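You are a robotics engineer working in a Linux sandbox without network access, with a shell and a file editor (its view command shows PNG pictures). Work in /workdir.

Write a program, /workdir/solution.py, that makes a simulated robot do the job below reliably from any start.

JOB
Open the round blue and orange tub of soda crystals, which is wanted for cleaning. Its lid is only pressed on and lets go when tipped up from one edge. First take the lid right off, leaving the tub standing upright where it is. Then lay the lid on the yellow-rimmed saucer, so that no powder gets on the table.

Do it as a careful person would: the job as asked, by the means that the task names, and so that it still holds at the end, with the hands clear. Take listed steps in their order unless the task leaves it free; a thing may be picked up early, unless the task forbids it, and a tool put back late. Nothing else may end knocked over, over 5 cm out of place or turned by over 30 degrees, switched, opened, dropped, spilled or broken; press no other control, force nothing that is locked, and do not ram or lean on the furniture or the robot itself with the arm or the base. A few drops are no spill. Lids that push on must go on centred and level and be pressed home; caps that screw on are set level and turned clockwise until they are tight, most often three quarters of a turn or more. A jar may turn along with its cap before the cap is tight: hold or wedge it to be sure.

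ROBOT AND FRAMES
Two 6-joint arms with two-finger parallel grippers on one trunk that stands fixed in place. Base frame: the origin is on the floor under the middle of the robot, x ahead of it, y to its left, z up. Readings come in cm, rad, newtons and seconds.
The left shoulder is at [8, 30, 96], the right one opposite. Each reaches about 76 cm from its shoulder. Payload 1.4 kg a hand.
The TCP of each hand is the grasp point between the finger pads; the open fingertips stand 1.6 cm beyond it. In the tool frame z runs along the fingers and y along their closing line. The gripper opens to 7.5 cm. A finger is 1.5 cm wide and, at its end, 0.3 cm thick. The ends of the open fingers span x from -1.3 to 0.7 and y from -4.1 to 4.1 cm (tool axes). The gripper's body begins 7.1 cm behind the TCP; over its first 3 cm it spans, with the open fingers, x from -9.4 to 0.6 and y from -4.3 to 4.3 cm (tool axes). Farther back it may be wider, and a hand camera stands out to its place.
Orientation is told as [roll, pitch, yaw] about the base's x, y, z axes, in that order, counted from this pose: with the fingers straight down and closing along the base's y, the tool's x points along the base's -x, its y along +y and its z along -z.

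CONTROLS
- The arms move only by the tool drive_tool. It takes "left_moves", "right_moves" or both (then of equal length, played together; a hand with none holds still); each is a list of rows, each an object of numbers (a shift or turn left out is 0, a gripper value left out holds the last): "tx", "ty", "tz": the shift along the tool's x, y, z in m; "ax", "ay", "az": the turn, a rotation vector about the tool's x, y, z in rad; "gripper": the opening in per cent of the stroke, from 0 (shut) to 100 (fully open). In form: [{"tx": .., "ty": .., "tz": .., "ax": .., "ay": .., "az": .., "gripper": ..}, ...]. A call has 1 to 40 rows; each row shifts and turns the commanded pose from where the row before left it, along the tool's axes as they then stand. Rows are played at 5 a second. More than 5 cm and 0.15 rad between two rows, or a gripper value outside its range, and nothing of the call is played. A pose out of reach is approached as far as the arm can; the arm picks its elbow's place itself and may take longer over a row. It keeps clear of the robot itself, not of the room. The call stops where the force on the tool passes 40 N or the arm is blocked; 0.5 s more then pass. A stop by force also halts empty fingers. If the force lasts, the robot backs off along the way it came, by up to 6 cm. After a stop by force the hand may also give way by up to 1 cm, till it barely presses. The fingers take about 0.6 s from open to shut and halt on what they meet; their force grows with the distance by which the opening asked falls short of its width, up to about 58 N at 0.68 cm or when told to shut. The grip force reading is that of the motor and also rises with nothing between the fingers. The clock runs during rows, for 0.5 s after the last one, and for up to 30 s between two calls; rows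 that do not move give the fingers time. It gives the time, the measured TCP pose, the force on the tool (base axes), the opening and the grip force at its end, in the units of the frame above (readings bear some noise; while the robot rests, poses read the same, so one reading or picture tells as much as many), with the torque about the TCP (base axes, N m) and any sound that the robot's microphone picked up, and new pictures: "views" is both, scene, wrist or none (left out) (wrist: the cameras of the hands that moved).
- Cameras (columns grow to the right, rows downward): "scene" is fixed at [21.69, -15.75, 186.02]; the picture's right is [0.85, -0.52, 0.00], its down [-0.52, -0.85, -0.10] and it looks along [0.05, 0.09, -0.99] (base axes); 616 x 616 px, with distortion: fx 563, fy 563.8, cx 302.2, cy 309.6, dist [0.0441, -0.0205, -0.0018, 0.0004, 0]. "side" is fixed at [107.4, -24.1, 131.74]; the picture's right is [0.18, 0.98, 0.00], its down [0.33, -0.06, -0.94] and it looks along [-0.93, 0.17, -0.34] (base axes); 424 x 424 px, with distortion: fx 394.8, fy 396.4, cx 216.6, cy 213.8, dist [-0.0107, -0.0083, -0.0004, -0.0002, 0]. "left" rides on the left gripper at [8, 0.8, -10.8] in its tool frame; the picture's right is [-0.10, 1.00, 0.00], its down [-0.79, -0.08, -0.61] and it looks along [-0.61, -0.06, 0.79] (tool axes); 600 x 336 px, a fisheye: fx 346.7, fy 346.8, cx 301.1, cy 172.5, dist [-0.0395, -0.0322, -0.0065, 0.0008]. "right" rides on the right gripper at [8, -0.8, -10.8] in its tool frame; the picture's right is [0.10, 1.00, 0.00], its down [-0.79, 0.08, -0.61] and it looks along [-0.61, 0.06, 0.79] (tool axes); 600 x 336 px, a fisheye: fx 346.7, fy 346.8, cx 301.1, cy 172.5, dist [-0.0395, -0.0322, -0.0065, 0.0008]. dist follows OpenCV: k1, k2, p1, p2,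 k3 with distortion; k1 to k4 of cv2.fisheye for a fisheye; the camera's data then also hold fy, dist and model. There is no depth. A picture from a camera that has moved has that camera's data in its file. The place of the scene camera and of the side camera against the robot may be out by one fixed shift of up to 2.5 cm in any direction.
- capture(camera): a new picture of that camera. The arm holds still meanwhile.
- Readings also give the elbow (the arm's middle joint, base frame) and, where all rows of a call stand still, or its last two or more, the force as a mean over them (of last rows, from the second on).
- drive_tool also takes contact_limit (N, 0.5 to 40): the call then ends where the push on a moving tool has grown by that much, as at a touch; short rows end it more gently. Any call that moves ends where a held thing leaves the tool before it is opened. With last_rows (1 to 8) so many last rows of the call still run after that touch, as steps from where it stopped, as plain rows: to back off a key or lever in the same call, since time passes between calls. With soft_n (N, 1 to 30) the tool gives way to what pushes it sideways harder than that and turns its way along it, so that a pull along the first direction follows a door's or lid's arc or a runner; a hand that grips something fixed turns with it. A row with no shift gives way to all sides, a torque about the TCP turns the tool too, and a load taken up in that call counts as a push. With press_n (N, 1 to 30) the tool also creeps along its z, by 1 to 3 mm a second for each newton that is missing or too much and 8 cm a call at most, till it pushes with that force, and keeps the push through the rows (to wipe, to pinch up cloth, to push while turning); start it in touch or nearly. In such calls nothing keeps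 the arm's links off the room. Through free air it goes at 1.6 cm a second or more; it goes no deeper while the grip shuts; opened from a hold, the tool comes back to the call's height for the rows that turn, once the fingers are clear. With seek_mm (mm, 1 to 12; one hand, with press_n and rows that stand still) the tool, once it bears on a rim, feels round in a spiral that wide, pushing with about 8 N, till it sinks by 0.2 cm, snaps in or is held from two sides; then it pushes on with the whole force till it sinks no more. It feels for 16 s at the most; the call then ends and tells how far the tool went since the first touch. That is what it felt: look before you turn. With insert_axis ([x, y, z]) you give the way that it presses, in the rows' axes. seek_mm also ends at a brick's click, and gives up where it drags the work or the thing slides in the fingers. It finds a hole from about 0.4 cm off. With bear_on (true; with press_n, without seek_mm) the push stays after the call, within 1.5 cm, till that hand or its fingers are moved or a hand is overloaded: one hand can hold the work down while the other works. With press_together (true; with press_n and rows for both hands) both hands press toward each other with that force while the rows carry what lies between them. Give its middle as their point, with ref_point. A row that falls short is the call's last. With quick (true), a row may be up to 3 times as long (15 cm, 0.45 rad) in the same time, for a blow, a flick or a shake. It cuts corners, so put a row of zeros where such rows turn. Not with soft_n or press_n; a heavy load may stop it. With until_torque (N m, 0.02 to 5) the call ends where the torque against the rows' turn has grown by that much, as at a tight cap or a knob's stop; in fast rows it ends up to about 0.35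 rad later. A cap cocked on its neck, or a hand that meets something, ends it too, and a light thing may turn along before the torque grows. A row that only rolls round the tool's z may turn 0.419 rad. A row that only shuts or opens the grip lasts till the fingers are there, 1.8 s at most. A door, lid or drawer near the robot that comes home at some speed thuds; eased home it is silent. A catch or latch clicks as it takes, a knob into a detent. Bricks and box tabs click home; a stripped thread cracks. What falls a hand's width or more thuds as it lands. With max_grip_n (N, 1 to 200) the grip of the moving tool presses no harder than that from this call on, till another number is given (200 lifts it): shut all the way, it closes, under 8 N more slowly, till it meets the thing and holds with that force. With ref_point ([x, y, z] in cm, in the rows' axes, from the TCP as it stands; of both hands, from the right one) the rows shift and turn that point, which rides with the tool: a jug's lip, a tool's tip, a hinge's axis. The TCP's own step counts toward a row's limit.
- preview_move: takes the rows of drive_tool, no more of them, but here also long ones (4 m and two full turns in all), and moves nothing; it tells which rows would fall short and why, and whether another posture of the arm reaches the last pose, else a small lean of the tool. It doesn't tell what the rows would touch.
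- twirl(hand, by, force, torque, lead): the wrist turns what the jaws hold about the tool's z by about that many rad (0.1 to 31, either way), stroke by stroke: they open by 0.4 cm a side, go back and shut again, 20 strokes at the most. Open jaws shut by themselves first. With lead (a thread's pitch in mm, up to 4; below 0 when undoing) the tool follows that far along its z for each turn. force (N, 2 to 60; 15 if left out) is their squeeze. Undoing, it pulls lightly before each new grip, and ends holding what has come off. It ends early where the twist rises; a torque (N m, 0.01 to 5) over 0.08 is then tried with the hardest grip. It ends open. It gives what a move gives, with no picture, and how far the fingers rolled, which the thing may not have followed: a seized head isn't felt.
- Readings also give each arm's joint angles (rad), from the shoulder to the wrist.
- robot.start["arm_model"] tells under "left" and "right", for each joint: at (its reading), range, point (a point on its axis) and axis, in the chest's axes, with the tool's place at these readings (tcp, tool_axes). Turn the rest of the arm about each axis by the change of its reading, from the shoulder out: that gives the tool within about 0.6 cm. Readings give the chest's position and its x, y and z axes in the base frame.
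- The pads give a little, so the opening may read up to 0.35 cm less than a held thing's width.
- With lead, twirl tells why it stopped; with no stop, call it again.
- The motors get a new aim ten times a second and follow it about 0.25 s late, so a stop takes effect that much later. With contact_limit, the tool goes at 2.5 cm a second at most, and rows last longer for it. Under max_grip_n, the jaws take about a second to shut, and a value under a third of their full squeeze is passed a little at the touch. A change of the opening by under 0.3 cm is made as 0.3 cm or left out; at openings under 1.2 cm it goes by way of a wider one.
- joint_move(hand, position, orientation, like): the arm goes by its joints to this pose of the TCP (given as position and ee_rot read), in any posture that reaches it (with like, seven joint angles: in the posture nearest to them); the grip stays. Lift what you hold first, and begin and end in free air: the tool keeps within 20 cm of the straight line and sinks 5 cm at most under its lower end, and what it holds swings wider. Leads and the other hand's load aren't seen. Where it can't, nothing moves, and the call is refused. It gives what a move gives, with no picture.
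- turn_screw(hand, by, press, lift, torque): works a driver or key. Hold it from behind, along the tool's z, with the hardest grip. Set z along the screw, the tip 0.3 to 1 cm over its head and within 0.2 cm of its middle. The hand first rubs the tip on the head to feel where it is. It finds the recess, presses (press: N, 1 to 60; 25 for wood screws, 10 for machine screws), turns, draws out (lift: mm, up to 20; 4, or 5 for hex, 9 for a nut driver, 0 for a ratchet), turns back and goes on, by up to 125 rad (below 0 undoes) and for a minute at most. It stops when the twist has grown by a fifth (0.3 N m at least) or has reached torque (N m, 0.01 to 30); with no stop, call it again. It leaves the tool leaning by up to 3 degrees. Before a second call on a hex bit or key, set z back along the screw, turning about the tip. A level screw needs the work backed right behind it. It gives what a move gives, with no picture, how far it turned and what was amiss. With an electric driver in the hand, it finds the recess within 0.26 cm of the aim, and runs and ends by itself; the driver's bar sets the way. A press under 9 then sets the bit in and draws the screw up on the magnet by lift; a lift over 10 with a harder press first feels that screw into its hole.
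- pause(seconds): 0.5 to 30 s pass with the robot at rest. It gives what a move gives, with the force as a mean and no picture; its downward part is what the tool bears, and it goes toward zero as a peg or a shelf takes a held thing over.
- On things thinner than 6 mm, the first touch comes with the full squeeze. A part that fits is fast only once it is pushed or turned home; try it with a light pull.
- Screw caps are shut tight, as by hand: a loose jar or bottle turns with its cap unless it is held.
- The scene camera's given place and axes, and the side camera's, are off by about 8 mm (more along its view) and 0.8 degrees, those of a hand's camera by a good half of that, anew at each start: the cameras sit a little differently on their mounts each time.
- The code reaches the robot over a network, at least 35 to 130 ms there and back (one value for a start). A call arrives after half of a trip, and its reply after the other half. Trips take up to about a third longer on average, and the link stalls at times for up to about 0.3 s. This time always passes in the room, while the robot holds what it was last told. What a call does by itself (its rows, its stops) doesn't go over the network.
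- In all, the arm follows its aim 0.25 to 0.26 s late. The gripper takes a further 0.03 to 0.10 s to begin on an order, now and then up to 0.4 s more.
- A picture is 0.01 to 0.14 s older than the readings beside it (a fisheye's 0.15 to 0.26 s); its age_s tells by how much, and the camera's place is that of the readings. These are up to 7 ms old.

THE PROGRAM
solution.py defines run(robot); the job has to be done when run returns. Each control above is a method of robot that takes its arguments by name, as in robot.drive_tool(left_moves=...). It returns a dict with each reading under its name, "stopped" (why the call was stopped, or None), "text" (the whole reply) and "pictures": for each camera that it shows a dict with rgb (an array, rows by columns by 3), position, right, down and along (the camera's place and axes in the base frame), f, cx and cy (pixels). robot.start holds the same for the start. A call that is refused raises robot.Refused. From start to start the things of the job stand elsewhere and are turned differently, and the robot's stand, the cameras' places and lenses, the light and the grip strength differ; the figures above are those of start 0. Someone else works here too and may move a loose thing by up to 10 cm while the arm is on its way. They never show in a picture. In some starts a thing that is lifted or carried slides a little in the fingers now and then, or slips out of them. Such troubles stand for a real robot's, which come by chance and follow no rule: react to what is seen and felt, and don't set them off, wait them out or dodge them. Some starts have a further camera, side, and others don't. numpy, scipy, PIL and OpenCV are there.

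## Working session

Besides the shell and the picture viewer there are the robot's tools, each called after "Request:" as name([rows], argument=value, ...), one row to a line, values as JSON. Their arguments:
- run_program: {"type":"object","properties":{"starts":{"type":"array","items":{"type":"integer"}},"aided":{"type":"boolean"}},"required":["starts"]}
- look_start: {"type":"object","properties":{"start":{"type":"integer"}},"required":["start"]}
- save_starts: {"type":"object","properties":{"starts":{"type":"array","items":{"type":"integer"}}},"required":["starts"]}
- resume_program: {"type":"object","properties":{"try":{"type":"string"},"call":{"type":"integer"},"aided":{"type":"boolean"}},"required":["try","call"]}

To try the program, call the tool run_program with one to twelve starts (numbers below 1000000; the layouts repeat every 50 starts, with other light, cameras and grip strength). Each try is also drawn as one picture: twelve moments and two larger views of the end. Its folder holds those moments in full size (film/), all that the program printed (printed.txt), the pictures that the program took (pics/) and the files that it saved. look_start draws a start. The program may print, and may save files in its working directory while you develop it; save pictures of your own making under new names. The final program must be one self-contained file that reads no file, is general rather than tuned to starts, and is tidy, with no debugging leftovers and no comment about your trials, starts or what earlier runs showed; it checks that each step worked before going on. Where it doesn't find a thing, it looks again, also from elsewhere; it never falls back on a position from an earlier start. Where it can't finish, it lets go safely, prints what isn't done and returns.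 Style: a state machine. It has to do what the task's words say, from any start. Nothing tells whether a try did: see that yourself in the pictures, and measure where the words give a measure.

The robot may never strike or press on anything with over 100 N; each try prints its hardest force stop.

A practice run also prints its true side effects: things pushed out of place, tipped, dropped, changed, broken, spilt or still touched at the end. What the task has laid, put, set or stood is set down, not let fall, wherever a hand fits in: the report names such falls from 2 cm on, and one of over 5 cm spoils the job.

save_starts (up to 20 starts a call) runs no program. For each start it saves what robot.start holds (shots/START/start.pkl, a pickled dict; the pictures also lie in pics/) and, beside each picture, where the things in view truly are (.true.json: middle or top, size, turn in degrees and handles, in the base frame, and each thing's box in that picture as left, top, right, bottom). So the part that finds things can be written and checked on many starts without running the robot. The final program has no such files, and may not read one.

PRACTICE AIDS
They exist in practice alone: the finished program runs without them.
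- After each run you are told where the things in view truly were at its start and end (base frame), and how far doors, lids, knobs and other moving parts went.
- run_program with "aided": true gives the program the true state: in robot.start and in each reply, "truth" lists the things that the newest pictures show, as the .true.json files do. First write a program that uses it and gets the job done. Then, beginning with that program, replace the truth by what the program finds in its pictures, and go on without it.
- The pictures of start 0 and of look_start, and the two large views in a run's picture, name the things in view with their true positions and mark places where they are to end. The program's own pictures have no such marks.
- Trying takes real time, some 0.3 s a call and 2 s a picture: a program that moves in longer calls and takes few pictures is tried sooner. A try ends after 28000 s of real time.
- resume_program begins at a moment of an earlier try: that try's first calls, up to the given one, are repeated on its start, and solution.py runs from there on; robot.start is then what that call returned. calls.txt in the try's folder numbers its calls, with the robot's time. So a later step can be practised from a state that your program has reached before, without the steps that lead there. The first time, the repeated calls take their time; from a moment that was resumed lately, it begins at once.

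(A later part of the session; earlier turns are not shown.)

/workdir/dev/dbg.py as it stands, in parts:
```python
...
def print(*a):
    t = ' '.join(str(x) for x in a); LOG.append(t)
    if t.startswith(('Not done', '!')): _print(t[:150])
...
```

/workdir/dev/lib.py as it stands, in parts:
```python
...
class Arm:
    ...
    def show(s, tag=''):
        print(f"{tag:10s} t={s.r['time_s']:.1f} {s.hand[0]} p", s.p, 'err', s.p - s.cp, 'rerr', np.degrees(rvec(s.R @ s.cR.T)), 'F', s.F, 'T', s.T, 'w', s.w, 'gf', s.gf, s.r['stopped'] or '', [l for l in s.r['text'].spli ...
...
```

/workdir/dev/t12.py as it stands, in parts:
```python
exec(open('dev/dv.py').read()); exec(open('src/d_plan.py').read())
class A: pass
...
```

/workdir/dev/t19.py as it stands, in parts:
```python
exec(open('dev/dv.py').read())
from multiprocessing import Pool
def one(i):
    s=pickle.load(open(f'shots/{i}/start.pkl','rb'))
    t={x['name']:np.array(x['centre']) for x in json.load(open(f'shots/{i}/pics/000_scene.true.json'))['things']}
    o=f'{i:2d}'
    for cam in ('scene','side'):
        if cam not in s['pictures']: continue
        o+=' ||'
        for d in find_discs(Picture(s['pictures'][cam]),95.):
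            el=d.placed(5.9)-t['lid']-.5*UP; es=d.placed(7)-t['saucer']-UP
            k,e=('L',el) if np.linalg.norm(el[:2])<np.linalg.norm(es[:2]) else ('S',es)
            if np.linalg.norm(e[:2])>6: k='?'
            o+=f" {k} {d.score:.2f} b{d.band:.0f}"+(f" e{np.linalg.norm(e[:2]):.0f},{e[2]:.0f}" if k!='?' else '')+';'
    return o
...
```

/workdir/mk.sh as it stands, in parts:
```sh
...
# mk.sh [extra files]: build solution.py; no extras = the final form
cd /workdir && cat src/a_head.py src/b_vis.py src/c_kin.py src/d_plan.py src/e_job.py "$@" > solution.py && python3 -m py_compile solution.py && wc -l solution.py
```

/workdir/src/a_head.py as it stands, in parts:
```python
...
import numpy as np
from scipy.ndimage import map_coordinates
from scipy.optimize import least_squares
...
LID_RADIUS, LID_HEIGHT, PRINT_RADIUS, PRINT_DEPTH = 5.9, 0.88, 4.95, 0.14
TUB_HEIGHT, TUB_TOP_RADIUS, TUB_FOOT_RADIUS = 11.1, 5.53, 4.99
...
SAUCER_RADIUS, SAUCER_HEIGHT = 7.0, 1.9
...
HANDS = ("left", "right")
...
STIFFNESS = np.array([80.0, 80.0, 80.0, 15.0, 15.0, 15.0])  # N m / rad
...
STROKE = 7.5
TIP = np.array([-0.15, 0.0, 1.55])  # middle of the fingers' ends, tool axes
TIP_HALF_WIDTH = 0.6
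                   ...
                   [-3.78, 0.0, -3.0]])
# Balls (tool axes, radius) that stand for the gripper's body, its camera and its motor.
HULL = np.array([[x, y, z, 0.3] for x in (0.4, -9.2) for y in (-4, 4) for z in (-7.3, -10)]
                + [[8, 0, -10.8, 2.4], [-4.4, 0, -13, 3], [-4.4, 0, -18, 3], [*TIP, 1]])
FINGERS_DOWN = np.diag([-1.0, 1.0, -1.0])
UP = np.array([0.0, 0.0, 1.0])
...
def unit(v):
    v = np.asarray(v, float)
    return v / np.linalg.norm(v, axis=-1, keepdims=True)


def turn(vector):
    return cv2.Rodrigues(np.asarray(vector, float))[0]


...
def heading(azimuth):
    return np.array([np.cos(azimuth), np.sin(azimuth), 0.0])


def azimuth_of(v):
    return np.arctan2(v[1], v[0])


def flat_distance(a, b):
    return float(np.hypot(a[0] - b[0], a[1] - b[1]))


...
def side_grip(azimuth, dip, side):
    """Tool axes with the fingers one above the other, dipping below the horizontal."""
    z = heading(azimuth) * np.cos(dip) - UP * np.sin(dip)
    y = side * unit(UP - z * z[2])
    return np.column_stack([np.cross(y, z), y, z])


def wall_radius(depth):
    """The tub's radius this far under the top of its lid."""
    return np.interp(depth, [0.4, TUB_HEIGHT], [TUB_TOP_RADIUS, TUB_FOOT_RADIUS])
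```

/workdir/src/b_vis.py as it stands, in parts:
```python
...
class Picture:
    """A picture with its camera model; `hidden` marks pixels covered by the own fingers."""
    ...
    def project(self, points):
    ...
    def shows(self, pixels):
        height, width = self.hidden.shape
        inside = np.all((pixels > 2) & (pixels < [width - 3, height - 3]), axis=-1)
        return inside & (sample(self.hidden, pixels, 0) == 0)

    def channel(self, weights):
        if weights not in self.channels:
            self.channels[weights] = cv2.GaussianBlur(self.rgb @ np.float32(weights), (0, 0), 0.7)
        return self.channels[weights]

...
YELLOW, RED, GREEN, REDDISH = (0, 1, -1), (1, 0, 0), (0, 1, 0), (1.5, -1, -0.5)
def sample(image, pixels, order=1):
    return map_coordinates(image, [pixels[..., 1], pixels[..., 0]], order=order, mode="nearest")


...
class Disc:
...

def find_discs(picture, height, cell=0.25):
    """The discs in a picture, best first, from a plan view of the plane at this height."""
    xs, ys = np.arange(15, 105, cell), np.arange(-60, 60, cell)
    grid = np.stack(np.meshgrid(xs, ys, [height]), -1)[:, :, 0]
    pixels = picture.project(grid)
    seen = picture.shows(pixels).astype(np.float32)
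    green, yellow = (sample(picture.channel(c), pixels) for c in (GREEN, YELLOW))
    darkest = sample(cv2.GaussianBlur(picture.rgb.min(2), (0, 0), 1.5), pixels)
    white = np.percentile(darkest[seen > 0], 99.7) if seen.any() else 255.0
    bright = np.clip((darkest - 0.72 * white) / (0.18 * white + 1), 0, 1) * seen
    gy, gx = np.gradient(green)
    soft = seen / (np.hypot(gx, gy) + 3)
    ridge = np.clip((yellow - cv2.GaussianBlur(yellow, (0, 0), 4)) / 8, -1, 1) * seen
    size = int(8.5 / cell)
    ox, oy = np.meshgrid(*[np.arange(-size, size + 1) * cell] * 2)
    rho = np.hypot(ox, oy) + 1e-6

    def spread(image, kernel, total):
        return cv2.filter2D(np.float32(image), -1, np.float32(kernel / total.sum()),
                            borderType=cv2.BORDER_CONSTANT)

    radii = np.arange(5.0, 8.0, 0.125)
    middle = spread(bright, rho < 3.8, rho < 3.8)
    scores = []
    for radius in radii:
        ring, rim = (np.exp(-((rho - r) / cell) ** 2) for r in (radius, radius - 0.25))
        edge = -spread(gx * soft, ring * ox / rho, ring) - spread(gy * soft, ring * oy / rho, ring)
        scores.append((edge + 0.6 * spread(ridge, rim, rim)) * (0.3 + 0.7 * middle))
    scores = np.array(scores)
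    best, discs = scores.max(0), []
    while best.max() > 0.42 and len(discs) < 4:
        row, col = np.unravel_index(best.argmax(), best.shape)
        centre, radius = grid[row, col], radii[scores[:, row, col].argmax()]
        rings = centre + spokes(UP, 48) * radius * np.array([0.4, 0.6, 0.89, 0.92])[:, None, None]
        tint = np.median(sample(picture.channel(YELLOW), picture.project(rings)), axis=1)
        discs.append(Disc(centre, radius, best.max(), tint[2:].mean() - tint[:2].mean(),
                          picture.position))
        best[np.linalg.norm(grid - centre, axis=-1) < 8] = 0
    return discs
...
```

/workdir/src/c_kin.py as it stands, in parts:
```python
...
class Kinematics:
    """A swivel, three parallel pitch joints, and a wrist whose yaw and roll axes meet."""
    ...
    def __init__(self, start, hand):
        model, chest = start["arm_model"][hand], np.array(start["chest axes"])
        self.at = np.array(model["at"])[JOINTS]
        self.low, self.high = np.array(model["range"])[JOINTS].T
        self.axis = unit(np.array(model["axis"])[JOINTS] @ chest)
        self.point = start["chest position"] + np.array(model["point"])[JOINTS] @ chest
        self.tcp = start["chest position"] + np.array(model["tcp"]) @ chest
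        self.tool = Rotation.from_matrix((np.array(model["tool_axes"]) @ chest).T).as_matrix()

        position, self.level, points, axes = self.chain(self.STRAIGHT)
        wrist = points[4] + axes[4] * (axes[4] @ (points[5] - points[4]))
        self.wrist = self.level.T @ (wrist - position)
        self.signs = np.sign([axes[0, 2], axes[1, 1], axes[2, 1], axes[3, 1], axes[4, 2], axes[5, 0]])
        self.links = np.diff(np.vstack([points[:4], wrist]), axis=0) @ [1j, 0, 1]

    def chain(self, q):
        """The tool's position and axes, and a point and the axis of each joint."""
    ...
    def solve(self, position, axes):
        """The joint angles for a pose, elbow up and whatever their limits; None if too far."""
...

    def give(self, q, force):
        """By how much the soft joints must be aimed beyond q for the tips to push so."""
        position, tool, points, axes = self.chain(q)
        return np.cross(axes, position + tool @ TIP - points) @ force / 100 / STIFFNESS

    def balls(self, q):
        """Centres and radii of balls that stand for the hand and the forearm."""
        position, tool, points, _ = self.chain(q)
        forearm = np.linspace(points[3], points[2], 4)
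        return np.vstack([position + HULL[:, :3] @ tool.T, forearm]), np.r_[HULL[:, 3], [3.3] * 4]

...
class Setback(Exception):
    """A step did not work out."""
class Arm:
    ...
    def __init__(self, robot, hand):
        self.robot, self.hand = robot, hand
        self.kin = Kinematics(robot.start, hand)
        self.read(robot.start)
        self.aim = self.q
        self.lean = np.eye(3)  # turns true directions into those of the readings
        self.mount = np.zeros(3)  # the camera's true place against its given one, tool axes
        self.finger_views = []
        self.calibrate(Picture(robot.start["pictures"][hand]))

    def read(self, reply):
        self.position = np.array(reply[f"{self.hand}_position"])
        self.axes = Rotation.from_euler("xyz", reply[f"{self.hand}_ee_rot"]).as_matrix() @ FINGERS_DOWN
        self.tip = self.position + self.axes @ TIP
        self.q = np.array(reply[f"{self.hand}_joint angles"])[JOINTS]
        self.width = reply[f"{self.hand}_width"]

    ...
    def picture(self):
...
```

```bash
cd /workdir; cp -r src src_old1
python3 - <<'E'
import re
p='src/a_head.py'; s=open(p).read()
s=s.replace("from scipy.ndimage import map_coordinates","from scipy.ndimage import distance_transform_edt, map_coordinates")
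s=s.replace('''def wall_radius(depth):''','''def level_grip(azimuth, dip):
    """Tool axes with the fingers side by side, dipping below the horizontal."""
    z, y = heading(azimuth) * np.cos(dip) - UP * np.sin(dip), heading(azimuth + np.pi / 2)
    return np.column_stack([np.cross(y, z), y, z])


def wall_radius(depth):''')
s=s.replace('''def flat_distance(a, b):''','''def level(v):
    return v * [1, 1, 0]


def flat_distance(a, b):''')
open(p,'w').write(s)

p='src/b_vis.py'; s=open(p).read()
old=s[s.index('def find_discs('):s.index('    gy, gx = np.gradient(green)')]
new='''class PlanView:
    """A picture laid out on the level plane at some height, over all that the arms reach."""

    CELL, CORNER, CELLS = 0.25, np.array([15.0, -60.0]), (360, 480)

    def __init__(self, picture, height):
        xs, ys = (a + self.CELL * np.arange(n) for a, n in zip(self.CORNER, self.CELLS))
        self.points = np.stack(np.meshgrid(xs, ys, [height]), -1)[:, :, 0]
        self.pixels = picture.project(self.points)
        self.seen = picture.shows(self.pixels)
        darkest = sample(cv2.GaussianBlur(picture.rgb.min(2), (0, 0), 1.5), self.pixels)
        white = np.percentile(darkest[self.seen], 99.7) if self.seen.any() else 255.0
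        self.bright = np.clip((darkest - 0.72 * white) / (0.18 * white + 1), 0, 1) * self.seen


class Clutter:
    """Where other things may stand: bright patches, and what the picture does not show."""

    def __init__(self, picture, height, known):
        view = PlanView(picture, height)
        other = np.all([np.linalg.norm(level(view.points - k), axis=-1) > 11 for k in known], axis=0)
        patches = cv2.morphologyEx(np.uint8(other & (view.bright > 0.3)), cv2.MORPH_OPEN, np.ones((5, 5)))
        self.rooms = [distance_transform_edt(free) * view.CELL if not free.all() else 99.0 * free
                      for free in (patches == 0, view.seen | ~other)]

    def risk(self, centres, radii):
        """How risky it is to have these balls low over the table."""
        cells = (centres[:, :2] - PlanView.CORNER) / PlanView.CELL
        patch, unseen = ((sample(room, cells, 0) - radii).min(initial=99) for room in self.rooms)
        return 5 * np.clip(1 - patch / 6, 0, 1) + 2 * np.clip(1 - unseen / 4, 0, 1)


def find_discs(picture, height):
    """The discs in a picture, best first, as they appear on the plane at this height."""
    view, cell = PlanView(picture, height), PlanView.CELL
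    grid, seen, bright = view.points, view.seen, view.bright
    green, yellow = (sample(picture.channel(c), view.pixels) for c in (GREEN, YELLOW))
'''
s=s.replace(old,new)
open(p,'w').write(s)

p='src/c_kin.py'; s=open(p).read()
old=s[s.index('    def give(self'):s.index('    def balls(')]
new='''    def give(self, q, force, point=TIP):
        """By how much the soft joints must be aimed beyond q to push so at a point of the tool."""
        position, tool, points, axes = self.chain(q)
        return np.cross(axes, position + tool @ point - points) @ force / 100 / STIFFNESS

'''
s=s.replace(old,new)
s=s.replace("self.level","self.straight")
s=s.replace('''        self.lean = np.eye(3)  # turns''','''        self.offset = np.zeros(3)  # a thing's place in the readings, against that in the layout
        self.lean = np.eye(3)  # turns''')
open(p,'w').write(s)
E
cat > src/d_plan.py <<'E'


# ---------------------------------------------------------------- planning

SQUEEZES = (18.0, 25.0, 31.0)
WRIST_GIVE = 0.18  # with the wrist's joints farther from their aims, the arm counts as blocked
PRY_DEPTH, PRY_WIDTH, PRY_LEAN = 2.7, 1.3, np.radians(6.5)
BRACE_DEPTH, BRACE_DOWNWARD = 3.5, 0.25
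PINCH_DEPTH, PINCH_WIDTH = 0.4, 2.8
LAY_DIP, LEAVE_DIP = np.radians([14, 32])
STANDOFF = 2.6
CLUTTER_HEIGHT = 5.5


@dataclass
class Layout:
    """The top of the tub's lid, the middle of the saucer's rim, and what else is about."""
    tub: np.ndarray
    saucer: np.ndarray
    clutter: Clutter

    def crowding(self, centres, radii):
        """How near these balls come to the table, the things and the trunk; inf if they touch."""
        heights = centres[:, 2] - (self.tub[2] - TUB_HEIGHT)
        rooms = [heights, np.maximum(centres[:, 0] - 15, centres[:, 2] - 103)]
        for middle, radius, height in ((self.tub, LID_RADIUS, TUB_HEIGHT),
                                       (self.saucer, SAUCER_RADIUS + 2, SAUCER_HEIGHT)):
            outside = np.linalg.norm(level(centres - middle), axis=1) - radius
            rooms.append(np.maximum(outside, heights - height))
        room, low = (np.array(rooms) - radii).min(), heights - radii < CLUTTER_HEIGHT
        if room < 0.5:
            return np.inf
        return 0.5 * max(2.5 - room, 0) + self.clutter.risk(centres[low], radii[low])


@dataclass
class Approach:
    """How a hand meets the tub's wall."""
    arm: Arm
    ahead: np.ndarray  # the way it comes
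    push: np.ndarray  # its force for each newton of squeeze
    axes: np.ndarray
    depth: float  # under the top of the lid
    width: float

    @property
    def distance(self):
        """How far before the tub's axis the fingertips touch."""
        aside = self.width / 2 * np.cross(UP, self.ahead) @ self.axes[:, 1]
        return np.sqrt(wall_radius(self.depth) ** 2 - aside ** 2)

    def pose(self, top, gap=0.0):
        corner = self.axes[:, 0] * TIP_HALF_WIDTH * np.clip(8 * self.ahead @ self.axes[:, 0], -1, 1)
        return top - (self.distance + gap) * self.ahead - self.depth * UP - corner, self.axes

    def lookout(self, top):
        """A pose above the things from which the hand's camera has the tub in view."""
        x, y, z = self.axes.T
        if abs(y[2]) < 0.5:
            return top - 12 * self.ahead + 2.5 * UP, self.axes
        return top - 10.5 * unit(level(z)) + 2 * unit(level(x)) + 9.5 * UP, self.axes

    def give(self, q):
        """The joints' give for each newton of squeeze, whose level part aims at the tub's axis."""
        kin, axis = self.arm.kin, TIP + self.distance * self.ahead @ self.axes
        return kin.give(q, level(self.push), axis) + kin.give(q, self.push[2] * UP)

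    def hardship(self, layout):
        top = layout.tub
        poses = self.pose(top), self.pose(top, STANDOFF + 0.5), self.lookout(top)
        return hardship(self.arm, layout, poses, self.give)


def hardship(arm, layout, poses, give=None):
    """How badly the poses suit an arm, the first being that of its work; inf if they can't be had."""
    kin, cost = arm.kin, 0.0
    for index, (tip, axes) in enumerate(poses):
        q = kin.solve(tip + arm.offset - arm.lean @ axes @ TIP, arm.lean @ axes)
        margin = kin.margin(q)
        if margin < 0:
            return np.inf
        if index == 0:
            centres, radii = kin.balls(q)
            centres = tip + (centres[1:] - centres[0]) @ arm.lean
            cost += layout.crowding(centres, radii[1:])
        if index == 0 and give:
            loaded = SQUEEZES[1] * give(q)
            margin = min(margin, kin.margin(q + loaded) + 0.1)
            cost += 25 * max(np.linalg.norm(loaded[3:]) - 0.75 * WRIST_GIVE, 0)
        cost += 20 * max(0.3 - margin, 0) ** 2
    return cost


def pry_ways(arm, azimuth):
    """Approaches, with their drawbacks, in which only the pad of the lower finger meets the wall."""
    inward = heading(azimuth)
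    for slant in np.radians([0, 10, -10, 20, -20, 30, -30]):
        for sway in np.radians([0, 8, 16] if slant else [0]):
            y = unit(UP - inward * np.tan(PRY_LEAN) + np.cross(UP, inward) * np.tan(sway) * np.sign(slant))
            z = heading(azimuth + slant)
            z = unit(z - UP * (z @ y) / y[2])
            for side in (1, -1):
                axes = np.column_stack([np.cross(side * y, z), side * y, z])
                yield slant ** 2 + 2 * sway, Approach(arm, inward, inward, axes, PRY_DEPTH, PRY_WIDTH)


def brace_ways(arm, azimuth):
    """Approaches, with their drawbacks, in which the wall lies between the wide open fingertips."""
    push = heading(azimuth) - BRACE_DOWNWARD * UP
    for slant in np.radians([0, 10, -10, 20, -20, 30, -30]):
        for dip in np.radians([35, 28]):
            axes = level_grip(azimuth + slant, dip)
            yield (slant ** 2 + 2 * (0.62 - dip),
                   Approach(arm, heading(azimuth + slant), push, axes, BRACE_DEPTH, STROKE))


def pinch_ways(arm, side):
    for azimuth in np.radians(np.arange(-120, 121, 7.5)):
        axes = side_grip(azimuth, 0.04, side)
        yield 0.0, Approach(arm, heading(azimuth), np.zeros(3), axes, PINCH_DEPTH, PINCH_WIDTH)


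def dislike(way, failed):
    """The drawback of an approach for being like those that have failed."""
    return sum(1.5 for f in failed if (f.arm, f.depth) == (way.arm, way.depth) and f.ahead @ way.ahead > 0.97)


def best_way(ways, layout, failed, bound=np.inf):
    best = np.inf, None
    for cost, way in ways:
        cost += dislike(way, failed)
        if cost < min(best[0], bound):
            cost += way.hardship(layout)
            if cost < best[0]:
                best = cost, way
    return best


def plan_clamp(arms, layout, failed):
    """The prying and the bracing hand's approaches, from opposite sides of the tub."""
    best = np.inf, None
    for azimuth in np.radians(np.arange(-155, -24, 7.5)):
        sides = list(zip(arms, (azimuth, azimuth + np.pi)))
        for prying, bracing in (sides, sides[::-1]):
            cost, brace = best_way(brace_ways(*bracing), layout, failed, best[0])
            if cost < best[0]:
                extra, pry = best_way(pry_ways(*prying), layout, failed, best[0] - cost)
                if cost + extra < best[0]:
                    best = cost + extra, (pry, brace)
    if best[1] is None:
        raise Setback("the hands cannot get at the tub from two sides")
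    return best[1]


@dataclass
class Laying:
    """How a hand that holds the lid by its rim comes at the saucer."""
    azimuth: float
    side: float

    def pose(self, saucer, rise, dip=LAY_DIP, back=0.0):
        """The pose with the lid over the saucer's middle and the fingertips `rise` over its rim."""
        tip = saucer - (TUB_TOP_RADIUS - 0.4 + back) * heading(self.azimuth) + rise * UP
        return tip, side_grip(self.azimuth, dip, self.side)


def plan_lay(arm, layout, side):
    best, saucer = (np.inf, None), layout.saucer
    for azimuth in np.radians(np.arange(-120, 121, 10)):
        lay = Laying(azimuth, side)
        cost = (hardship(arm, layout, [lay.pose(saucer, 3.0), lay.pose(saucer, 14.0, 0.0)])
                + hardship(arm, layout, [lay.pose(saucer, 1.5, LEAVE_DIP, 3.0), lay.pose(saucer, 1.0, LEAVE_DIP)]))
        facing = heading(azimuth) @ unit(saucer - layout.tub)
        cost += max(facing, 0) * max(34 - flat_distance(saucer, layout.tub), 0) / 8
        if cost < best[0]:
            best = cost, lay
    return best


def plan_pinch(arms, layout, failed):
    """The approach of the hand that is to take the lid by its rim and carry it."""
    best = np.inf, None
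    for arm in arms:
        for side in (1, -1):
            laying, _ = plan_lay(arm, layout, side)
            cost, pinch = best_way(pinch_ways(arm, side), layout, failed, best[0] - laying if laying < np.inf else 0)
            if laying + cost < best[0]:
                best = laying + cost, (pinch,)
    if best[1] is None:
        raise Setback("no hand can take the lid to the saucer")
    return best[1]
E
python3 - <<'E'
p='/workdir/src/a_head.py'; s=open(p).read()
s=s.replace('''# Balls (tool axes, radius) that stand for the gripper's body, its camera and its motor.
HULL = np.array([[x, y, z, 0.3] for x in (0.4, -9.2) for y in (-4, 4) for z in (-7.3, -10)]
                + [[8, 0, -10.8, 2.4], [-4.4, 0, -13, 3], [-4.4, 0, -18, 3], [*TIP, 1]])''','''# Balls (tool axes, radius) that stand for the fingertips, the camera, the motor and the body.
HULL = np.array([[*TIP, 1], [8, 0, -10.8, 2.4], [-4.4, 0, -13, 3], [-4.4, 0, -18, 3]]
                + [[x, y, z, 0.3] for x in (0.4, -9.2) for y in (-4, 4) for z in (-7.3, -10)])''')
open(p,'w').write(s)
E
cat > dev/t10.py <<'E'
exec(open('dev/dv.py').read()); exec(open('src/d_plan.py').read())
class A: pass
def desc(a,lay):
    tip,R=a.pose(lay.tub); q=a.arm.kin.solve(tip-a.arm.lean@R@TIP,a.arm.lean@R); g=a.give(q)*25; c,r=a.arm.kin.balls(q)
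    lo=(c[1:,2]-r[1:]).min()-88.6
    ram=t.get('ramekin'); rm=np.maximum(np.hypot(*(c-ram)[:,:2].T)-4.2,c[:,2]-93.1)-r
    return f"{a.arm.hand[0]} p{np.degrees(azimuth_of(a.push+1e-3*a.ahead)):4.0f} h{np.degrees(azimuth_of(R[:,2])):4.0f} d{-np.degrees(np.arcsin(R[2,2])):3.0f} s{R[2,1]:4.1f} m{a.arm.kin.margin(q):.2f} g{np.linalg.norm(g[3:]):.2f} c{a.hardship(lay):.1f} ram{rm.min():3.0f}"
ims=[]
for i in (map(int,sys.argv[1:]) if sys.argv[1:] else range(36)):
    s=pickle.load(open(f'shots/{i}/start.pkl','rb'))
    t={}
    for f in glob.glob(f'shots/{i}/pics/*.true.json'): t.update({x['name']:np.array(x['centre']) for x in json.load(open(f))['things']})
    t.setdefault('ramekin',np.array([200.,0,0]))
    arms=[]
    for h in HANDS:
        a=A(); a.hand=h; a.kin=Kinematics(s,h); a.offset=np.zeros(3); a.lean=turn([0,-float(os.environ.get('LEAN',0)),0]); arms.append(a)
    tub,sau=t['lid']+.5*UP,t['saucer']+UP
    cl=Clutter(Picture(s['pictures']['scene']),92.6,[tub,sau]); lay=Layout(tub,sau,cl); t0=time.time()
    im=np.dstack([(cl.rooms[0]<.1)*255,(cl.rooms[1]<.1)*100,cl.rooms[0]*0]).astype(np.uint8).copy()
    for k,c in (('lid',(0,255,255)),('saucer',(255,255,255)),('ramekin',(0,0,255))): cv2.circle(im,tuple(((t[k][:2]-PlanView.CORNER)*4).astype(int).tolist()),20,c,2)
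    cv2.putText(im,str(i),(5,35),0,1.2,(255,255,255),2); ims.append(cv2.resize(im,None,fx=.4,fy=.4))
    try:
        p,b=plan_clamp(arms,lay,[]); n,=plan_pinch(arms,lay,[]); c,l=plan_lay(n.arm,lay,np.sign(n.axes[2,1]))
        print(f'{i:2d}',lay.tub[:2].round(),desc(p,lay),'|',desc(b,lay),'|',desc(n,lay)[:1],desc(n,lay)[8:30],f'lay{np.degrees(l.azimuth):.0f} c{c:.1f} {time.time()-t0:.0f}s')
    except Setback as e: print(i,lay.tub,e)
grid(ims,9)
E
LEAN=0.07 python3 dev/t10.py
```

```text
 0 [43. -1.] l p-102 h -72 d  3 s 1.0 m0.26 g0.21 c2.3 ram 37 | r p  78 h  78 d 28 s 0.0 m0.48 g0.13 c0.0 ram 22 | l h -68 d  2 s-1.0 m0.34 lay-50 c0.8 1s
 1 [ 48. -18.] l p-118 h -88 d -2 s-1.0 m0.30 g0.09 c5.4 ram 24 | r p  63 h  63 d 28 s 0.0 m0.35 g0.12 c0.0 ram  8 | r h  45 d  2 s 1.0 m0.21 lay50 c0.2 1s
 2 [ 68. -23.] l p -95 h -65 d -2 s 1.0 m0.06 g0.21 c3.4 ram123 | r p  85 h  55 d 28 s 0.0 m0.40 g0.23 c2.3 ram132 | l h -68 d  2 s 1.0 m0.42 lay-40 c0.0 0s
 3 [ 69. -21.] l p -95 h -65 d -2 s 1.0 m0.08 g0.21 c6.3 ram121 | r p  85 h  55 d 28 s 0.0 m0.43 g0.22 c3.1 ram130 | l h -68 d  2 s 1.0 m0.41 lay-20 c0.0 0s
 4 [ 36. -20.] l p-118 h -88 d -6 s-1.0 m0.27 g0.09 c1.1 ram 25 | r p  62 h  52 d 28 s 0.0 m0.38 g0.14 c0.4 ram 19 | l h -90 d  2 s-1.0 m0.41 lay-70 c0.0 1s
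 5 [ 46. -22.] l p-118 h -88 d -6 s-1.0 m0.35 g0.09 c0.2 ram 17 | r p  63 h  63 d 28 s 0.0 m0.30 g0.13 c0.1 ram 10 | l h -90 d  2 s 1.0 m0.37 lay0 c0.0 1s
 6 [68. 13.] r p 107 h  77 d -2 s-1.0 m0.34 g0.21 c2.1 ram119 | l p -72 h -63 d 28 s 0.0 m0.43 g0.14 c0.3 ram130 | r h   0 d  2 s 1.0 m0.50 lay10 c0.0 1s
 7 [ 51. -11.] l p -80 h -50 d  3 s 1.0 m0.35 g0.21 c2.3 ram 35 | r p 100 h  80 d 28 s 0.0 m0.30 g0.19 c1.8 ram 15 | l h -75 d  2 s-1.0 m0.40 lay-40 c0.0 1s
 8 [ 52. -18.] l p-118 h -88 d -6 s-1.0 m0.26 g0.09 c5.6 ram131 | r p  62 h  52 d 28 s 0.0 m0.48 g0.14 c0.4 ram146 | r h  45 d  2 s 1.0 m0.29 lay50 c0.0 1s
 9 [ 53. -12.] l p-110 h -80 d -2 s-1.0 m0.30 g0.09 c5.5 ram 35 | r p  70 h  60 d 28 s 0.0 m0.48 g0.14 c0.2 ram 20 | r h  45 d  2 s 1.0 m0.29 lay30 c1.2 1s
10 [ 61. -14.] l p-102 h -72 d -6 s-1.0 m0.34 g0.09 c5.3 ram 30 | r p  77 h  68 d 28 s 0.0 m0.37 g0.15 c0.4 ram 10 | r h  38 d  2 s 1.0 m0.39 lay50 c0.1 1s
11 [65. -3.] r p  92 h  63 d -6 s 1.0 m0.28 g0.09 c5.5 ram127 | l p -87 h -68 d 35 s 0.0 m0.27 g0.20 c1.8 ram130 | l h -68 d  2 s 1.0 m0.41 lay20 c0.2 1s
12 [ 50. -17.] l p-110 h -80 d -2 s-1.0 m0.33 g0.09 c5.4 ram 31 | r p  70 h  70 d 28 s 0.0 m0.31 g0.13 c0.1 ram 17 | r h  45 d  2 s 1.0 m0.23 lay30 c3.4 1s
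13 [ 52. -13.] l p-110 h -80 d -2 s-1.0 m0.31 g0.09 c0.4 ram 25 | r p  70 h  70 d 28 s 0.0 m0.36 g0.13 c2.0 ram 10 | l h -75 d  2 s 1.0 m0.40 lay10 c0.1 1s
14 [60. -5.] l p-102 h -72 d -2 s 1.0 m0.36 g0.21 c3.1 ram 32 | r p  77 h  48 d 35 s 0.0 m0.72 g0.23 c3.8 ram 18 | r h  38 d  2 s 1.0 m0.37 lay40 c0.1 1s
15 [ 52. -14.] l p-110 h -80 d -2 s-1.0 m0.32 g0.09 c5.4 ram 24 | r p  70 h  70 d 28 s 0.0 m0.34 g0.13 c0.0 ram 15 | l h -75 d  2 s 1.0 m0.40 lay10 c3.4 1s
16 [ 51. -14.] l p-110 h -80 d -2 s-1.0 m0.32 g0.09 c5.4 ram 31 | r p  70 h  70 d 28 s 0.0 m0.35 g0.13 c0.0 ram 18 | r h  -7 d  2 s-1.0 m0.20 lay10 c0.2 1s
17 [61. -7.] l p-102 h -72 d -6 s-1.0 m0.30 g0.09 c5.4 ram 32 | r p  77 h  48 d 28 s 0.0 m0.67 g0.21 c4.8 ram 17 | r h  38 d  2 s 1.0 m0.40 lay60 c0.1 1s
18 [54. -5.] l p -95 h -65 d -6 s-1.0 m0.24 g0.09 c0.5 ram136 | r p  85 h  85 d 28 s 0.0 m0.32 g0.14 c1.2 ram139 | l h -68 d  2 s-1.0 m0.40 lay-40 c0.0 1s
19 [60. -8.] l p-102 h -72 d  3 s 1.0 m0.41 g0.21 c2.1 ram128 | r p  78 h  78 d 28 s 0.0 m0.34 g0.13 c0.7 ram135 | r h  38 d  2 s 1.0 m0.37 lay40 c0.8 1s
20 [ 55. -17.] l p-110 h -80 d -6 s-1.0 m0.34 g0.09 c0.2 ram 18 | r p  70 h  70 d 28 s 0.0 m0.32 g0.13 c0.0 ram 12 | l h -82 d  2 s 1.0 m0.38 lay-20 c0.0 1s
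21 [ 72. -11.] l p -95 h -65 d -2 s 1.0 m0.35 g0.21 c1.9 ram 31 | r p  85 h  55 d 28 s 0.0 m0.41 g0.22 c2.1 ram 16 | l h -68 d  2 s 1.0 m0.41 lay-40 c0.0 0s
22 [ 46. -11.] l p-110 h -80 d -2 s-1.0 m0.32 g0.09 c5.7 ram 28 | r p  70 h  70 d 28 s 0.0 m0.39 g0.13 c0.0 ram 21 | l h -75 d  2 s 1.0 m0.38 lay-10 c0.4 1s
23 [56. -9.] r p  85 h  55 d -2 s 1.0 m0.22 g0.09 c0.7 ram140 | l p -95 h -65 d 35 s 0.0 m0.69 g0.23 c2.5 ram140 | r h  52 d  2 s 1.0 m0.40 lay40 c0.2 1s
24 [ 38. -17.] l p-110 h -80 d  3 s-1.0 m0.30 g0.09 c0.4 ram 30 | r p  70 h  60 d 28 s 0.0 m0.37 g0.15 c2.3 ram 22 | l h -90 d  2 s 1.0 m0.37 lay-20 c0.0 1s
25 [60. -7.] l p -95 h -65 d -6 s-1.0 m0.34 g0.09 c1.0 ram 29 | r p  85 h  75 d 28 s 0.0 m0.37 g0.15 c5.7 ram  7 | l h -68 d  2 s 1.0 m0.41 lay-30 c0.0 1s
26 [ 63. -20.] l p -95 h -85 d -4 s 1.0 m0.33 g0.12 c0.0 ram 17 | r p  85 h  65 d 28 s 0.0 m0.33 g0.19 c3.4 ram  6 | r h -23 d  2 s-1.0 m0.38 lay50 c0.2 1s
27 [ 54. -11.] l p-102 h -72 d -6 s-1.0 m0.34 g0.09 c1.0 ram134 | r p  78 h  78 d 28 s 0.0 m0.32 g0.13 c0.0 ram141 | l h -75 d  2 s 1.0 m0.40 lay-10 c0.6 1s
28 [ 44. -16.] l p -80 h -50 d  3 s 1.0 m0.31 g0.21 c2.2 ram 38 | r p 100 h  70 d 28 s 0.0 m0.32 g0.23 c3.5 ram 24 | r h  45 d  2 s 1.0 m0.15 lay50 c1.6 2s
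29 [ 58. -20.] l p-102 h -72 d -2 s-1.0 m0.33 g0.09 c0.2 ram 18 | r p  77 h  68 d 28 s 0.0 m0.30 g0.15 c0.6 ram  9 | l h -82 d  2 s 1.0 m0.38 lay-20 c0.0 0s
30 [ 38. -20.] l p-125 h -95 d -2 s-1.0 m0.28 g0.09 c5.5 ram 24 | r p  55 h  45 d 28 s 0.0 m0.43 g0.14 c0.0 ram 19 | l h -90 d  2 s-1.0 m0.38 lay-20 c1.7 1s
31 [ 66. -12.] l p-102 h -82 d -3 s 1.0 m0.25 g0.17 c6.8 ram 28 | r p  77 h  68 d 28 s 0.0 m0.39 g0.15 c0.3 ram  5 | r h -15 d  2 s 1.0 m0.40 lay30 c0.0 1s
32 [ 54. -13.] l p-110 h -80 d -2 s-1.0 m0.31 g0.09 c0.5 ram 26 | r p  70 h  70 d 28 s 0.0 m0.36 g0.13 c0.0 ram 15 | l h -75 d  2 s 1.0 m0.40 lay-20 c0.0 1s
33 [ 40. -12.] l p-110 h -80 d -2 s-1.0 m0.28 g0.09 c0.4 ram 31 | r p  70 h  70 d 28 s 0.0 m0.38 g0.13 c0.0 ram 15 | r h  52 d  2 s 1.0 m0.17 lay40 c2.0 1s
34 [50.  5.] l p -95 h -65 d  3 s 1.0 m0.29 g0.21 c2.4 ram 40 | r p  85 h  85 d 28 s 0.0 m0.44 g0.13 c2.3 ram 21 | l h -52 d  2 s-1.0 m0.30 lay0 c0.6 1s
35 [ 39. -16.] l p-118 h -88 d -2 s-1.0 m0.33 g0.09 c0.3 ram 32 | r p  63 h  63 d 28 s 0.0 m0.37 g0.12 c0.1 ram 18 | l h -82 d  2 s-1.0 m0.45 lay-40 c8.1 1s
```

View /workdir/v/a.png

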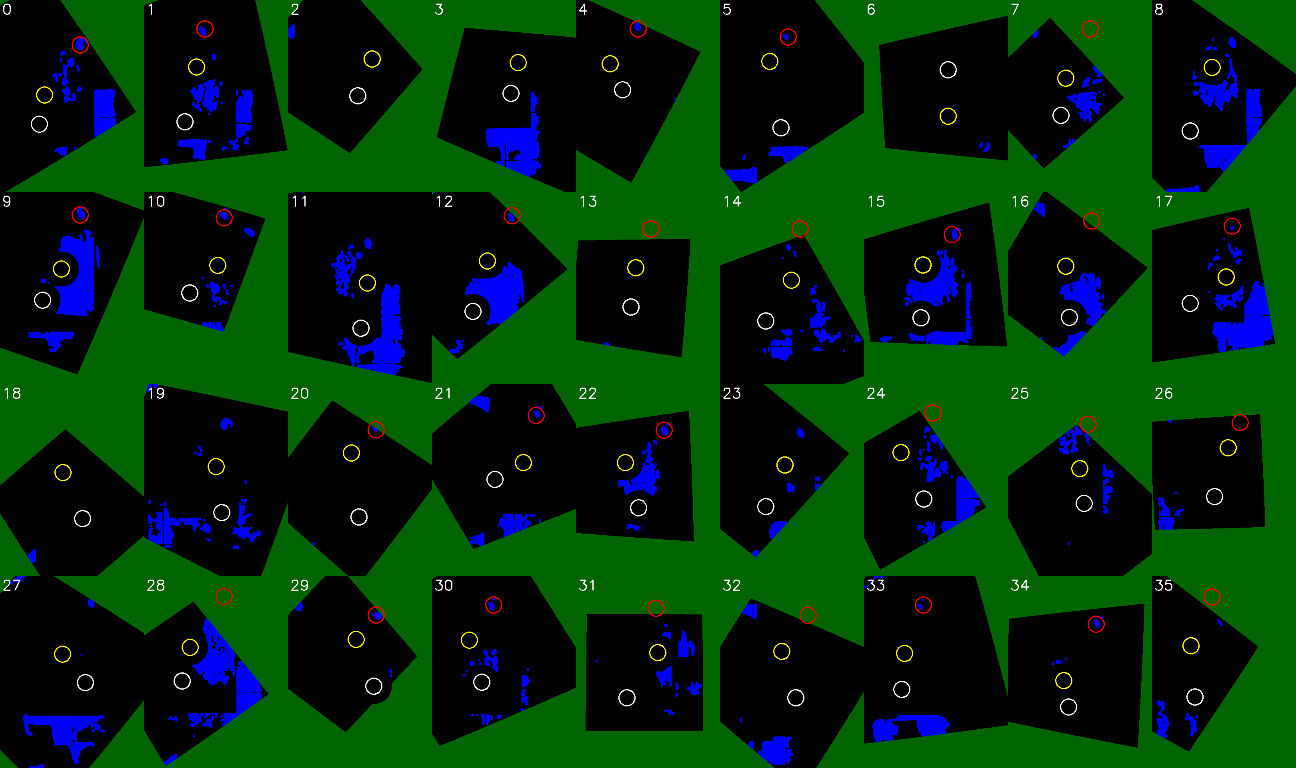

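```bash
cd /workdir; python3 - <<'E'
import json,glob,numpy as np
for i in range(36):
    t={}
    for f in glob.glob(f'shots/{i}/pics/*.true.json'): t.update({x['name']:x for x in json.load(open(f))['things']})
    tub=np.array(t['lid']['centre']); s=np.array(t['saucer']['centre'])
    o=[(k,x['centre'],x.get('size')) for k,x in t.items() if k not in('lid','saucer','soda crystals tub') and 'size' in x]
    az=lambda v:int(np.degrees(np.arctan2(v[1],v[0])))
    print(i,'sau',az(s-tub),int(np.hypot(*(s-tub)[:2])),[(k,az(np.array(c)-tub),int(np.hypot(*(np.array(c)-tub)[:2])),int(np.hypot(*(np.array(c)-s)[:2])),z[2]) for k,c,z in o])
E
```

```text
0 sau 99 18 [('ramekin', -54, 38, 55, 4.5)]
1 sau 101 35 [('ramekin', -77, 24, 59, 4.5)]
2 sau 111 24 []
3 sau 103 19 []
4 sau 64 17 [('ramekin', -51, 27, 39, 4.5)]
5 sau 80 42 [('ramekin', -52, 19, 57, 4.5)]
6 sau -89 29 []
7 sau 97 23 [('ramekin', -63, 34, 57, 4.5)]
8 sau 108 42 []
9 sau 120 22 [('ramekin', -70, 35, 58, 4.5)]
10 sau 135 24 [('ramekin', -82, 29, 51, 4.5)]
11 sau 98 28 []
12 sau 105 32 [('ramekin', -61, 32, 64, 4.5)]
13 sau 96 24 [('ramekin', -68, 26, 50, 4.5)]
14 sau 122 30 [('ramekin', -80, 32, 61, 4.5)]
15 sau 92 33 [('ramekin', -46, 26, 55, 4.5)]
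16 sau 86 32 [('ramekin', -60, 32, 62, 4.5)]
17 sau 143 27 [('ramekin', -83, 31, 54, 4.5)]
18 sau 66 31 []
19 sau 83 28 []
20 sau 83 40 [('ramekin', -43, 21, 55, 4.5)]
21 sau 149 20 [('ramekin', -75, 30, 47, 4.5)]
22 sau 73 29 [('ramekin', -39, 31, 51, 4.5)]
23 sau 114 28 []
24 sau 63 32 [('ramekin', -51, 31, 54, 4.5)]
25 sau 82 21 [('ramekin', -79, 28, 49, 4.5)]
26 sau 105 31 [('ramekin', -65, 17, 48, 4.5)]
27 sau 51 22 []
28 sau 103 21 [('ramekin', -56, 38, 58, 4.5)]
29 sau 69 31 [('ramekin', -51, 19, 44, 4.5)]
30 sau 73 27 [('ramekin', -55, 27, 48, 4.5)]
31 sau 124 34 [('ramekin', -92, 27, 58, 4.5)]
32 sau 73 30 [('ramekin', -54, 27, 52, 4.5)]
33 sau 94 22 [('ramekin', -68, 32, 54, 4.5)]
34 sau 79 16 [('ramekin', -60, 40, 54, 4.5)]
35 sau 85 31 [('ramekin', -66, 33, 63, 4.5)]
```

```bash
cd /workdir; python3 - <<'E'
p='src/b_vis.py'; s=open(p).read()
old=s[s.index('class PlanView:'):s.index('    gy, gx = np.gradient(green)')]
new='''def find_discs(picture, height, smallest=5.0, largest=8.0, cell=0.25):
    """The discs in a picture, best first, from a plan view of the plane at this height."""
    xs, ys = np.arange(15, 105, cell), np.arange(-60, 60, cell)
    grid = np.stack(np.meshgrid(xs, ys, [height]), -1)[:, :, 0]
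    pixels = picture.project(grid)
    seen = picture.shows(pixels)
    green, yellow = (sample(picture.channel(c), pixels) for c in (GREEN, YELLOW))
    darkest = sample(cv2.GaussianBlur(picture.rgb.min(2), (0, 0), 1.5), pixels)
    white = np.percentile(darkest[seen], 99.7) if seen.any() else 255.0
    bright = np.clip((darkest - 0.72 * white) / (0.18 * white + 1), 0, 1) * seen
'''
s=s.replace(old,new)
s=s.replace('''    radii = np.arange(5.0, 8.0, 0.125)
    middle = spread(bright, rho < 3.8, rho < 3.8)''','''    radii = np.arange(smallest, largest, 0.125)
    middle = spread(bright, rho < 0.76 * smallest, rho < 0.76 * smallest)''')
s=s.replace("best.max() > 0.42 and len(discs) < 4","best.max() > 0.2 and len(discs) < 6")
open(p,'w').write(s)
E
cat > dev/t20.py <<'E'
exec(open('dev/dv.py').read())
for i in range(36):
    s=pickle.load(open(f'shots/{i}/start.pkl','rb')); t={}
    for f in glob.glob(f'shots/{i}/pics/*.true.json'): t.update({x['name']:np.array(x['centre']) for x in json.load(open(f))['things']})
    ram=t.get('ramekin',np.array([999,0,0.])); o=f'{i:2d}'
    for cam in('scene','side'):
        p=Picture(s['pictures'][cam]); vis=p.shows(p.project(ram+2.2*UP))
        D=[d for d in find_discs(p,93.1,3.0,4.6) if min(flat_distance(d.centre,t[k]) for k in('lid','saucer'))>13]
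        o+=f" | {cam} vis{int(vis)} hit {[round(float(d.score),2) for d in D if flat_distance(d.centre,ram)<6]} false {[(round(float(d.score),2),int(flat_distance(d.centre,t['lid']))) for d in D if flat_distance(d.centre,ram)>=6][:2]}"
    print(o)
E
python3 dev/t20.py
```

```text
Traceback (most recent call last):
  File "/workdir/dev/t20.py", line 7, in <module>
    p=Picture(s['pictures'][cam]); vis=p.shows(p.project(ram+2.2*UP))
                                       ~~~~~~~^^^^^^^^^^^^^^^^^^^^^^^
  File "<string>", line 36, in shows
  File "<string>", line 53, in sample
RuntimeError: input and output rank must be > 0
```

```bash
cd /workdir; sed -i 's/vis=p.shows(p.project(ram+2.2\*UP))/vis=p.shows(p.project([ram+2.2*UP]))[0]/' dev/t20.py; python3 dev/t20.py
```

```text
 0 | scene vis1 hit [0.8] false [(0.4, 38), (0.35, 34)] | side vis1 hit [0.66] false [(0.58, 17)]
 1 | scene vis1 hit [0.66] false [(0.41, 61), (0.35, 48)] | side vis1 hit [0.47] false [(0.53, 17)]
 2 | scene vis0 hit [] false [(0.45, 52)] | side vis0 hit [] false [(0.46, 39), (0.46, 31)]
 3 | scene vis0 hit [] false [(0.44, 51), (0.38, 47)] | side vis0 hit [] false [(0.73, 30), (0.51, 25)]
 4 | scene vis1 hit [0.44] false [] | side vis1 hit [0.29] false []
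 5 | scene vis1 hit [0.45] false [(0.42, 56), (0.42, 70)] | side vis1 hit [0.37] false [(0.52, 25)]
 6 | scene vis0 hit [] false [(0.5, 28), (0.22, 34)] | side vis0 hit [] false [(0.56, 21)]
 7 | scene vis0 hit [] false [(0.42, 21), (0.22, 19)] | side vis0 hit [] false [(0.65, 17)]
 8 | scene vis0 hit [] false [(0.74, 20), (0.48, 59)] | side vis0 hit [] false [(0.71, 17), (0.32, 18)]
 9 | scene vis1 hit [0.68] false [(0.4, 19), (0.37, 13)] | side vis0 hit [] false [(0.48, 19), (0.46, 27)]
10 | scene vis1 hit [0.58] false [(0.46, 27), (0.43, 14)] | side vis1 hit [0.88] false [(0.58, 15)]
11 | scene vis0 hit [] false [(0.73, 24), (0.49, 27)] | side vis0 hit [] false [(0.57, 22), (0.49, 14)]
12 | scene vis1 hit [0.45] false [(0.34, 55), (0.28, 17)] | side vis0 hit [] false [(0.47, 26), (0.42, 18)]
13 | scene vis0 hit [] false [] | side vis0 hit [] false [(0.59, 21)]
14 | scene vis0 hit [] false [(0.28, 28), (0.24, 46)] | side vis1 hit [0.42] false []
15 | scene vis1 hit [0.59] false [(0.37, 32), (0.36, 47)] | side vis0 hit [] false [(0.42, 28), (0.38, 34)]
16 | scene vis0 hit [] false [(0.42, 39), (0.36, 26)] | side vis0 hit [] false [(0.73, 17)]
17 | scene vis1 hit [] false [(0.36, 32), (0.33, 34)] | side vis1 hit [0.66] false []
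18 | scene vis0 hit [] false [(0.37, 56)] | side vis0 hit [] false [(0.82, 16)]
19 | scene vis0 hit [] false [(0.86, 27), (0.46, 52)] | side vis0 hit [] false [(0.72, 23), (0.49, 24)]
20 | scene vis1 hit [] false [(0.22, 34)] | side vis1 hit [0.34] false [(0.72, 20)]
21 | scene vis1 hit [0.45] false [(0.53, 45), (0.28, 55)] | side vis0 hit [] false [(0.49, 25), (0.39, 20)]
22 | scene vis1 hit [0.68] false [(0.31, 13), (0.26, 19)] | side vis1 hit [0.48] false [(0.51, 24), (0.31, 19)]
23 | scene vis0 hit [] false [(0.71, 23), (0.34, 39)] | side vis0 hit [] false [(0.47, 25), (0.46, 36)]
24 | scene vis0 hit [] false [(0.35, 52), (0.33, 23)] | side vis0 hit [] false [(0.32, 28), (0.31, 34)]
25 | scene vis0 hit [] false [(0.28, 16), (0.26, 22)] | side vis1 hit [0.73] false [(0.72, 13)]
26 | scene vis1 hit [] false [(0.28, 59), (0.22, 56)] | side vis1 hit [0.77] false [(0.38, 36), (0.37, 40)]
27 | scene vis0 hit [] false [(0.52, 36), (0.52, 44)] | side vis0 hit [] false [(0.48, 42), (0.41, 36)]
28 | scene vis0 hit [] false [(0.37, 17), (0.35, 47)] | side vis0 hit [] false [(0.45, 29), (0.38, 23)]
29 | scene vis1 hit [0.54] false [(0.36, 41), (0.27, 31)] | side vis1 hit [] false [(0.46, 34), (0.4, 27)]
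30 | scene vis1 hit [0.59] false [(0.29, 43), (0.26, 50)] | side vis0 hit [] false [(0.35, 30), (0.33, 24)]
31 | scene vis0 hit [] false [(0.52, 15), (0.3, 14)] | side vis1 hit [] false [(0.74, 34), (0.49, 27)]
32 | scene vis0 hit [] false [(0.46, 59), (0.43, 32)] | side vis0 hit [] false [(0.84, 15)]
33 | scene vis1 hit [0.41] false [(0.42, 48), (0.39, 48)] | side vis0 hit [] false [(0.64, 16)]
34 | scene vis1 hit [0.58] false [(0.21, 39), (0.21, 46)] | side vis0 hit [] false [(0.56, 15), (0.48, 23)]
35 | scene vis0 hit [] false [(0.32, 52), (0.29, 54)] | side vis0 hit [] false [(0.27, 30), (0.21, 48)]
```

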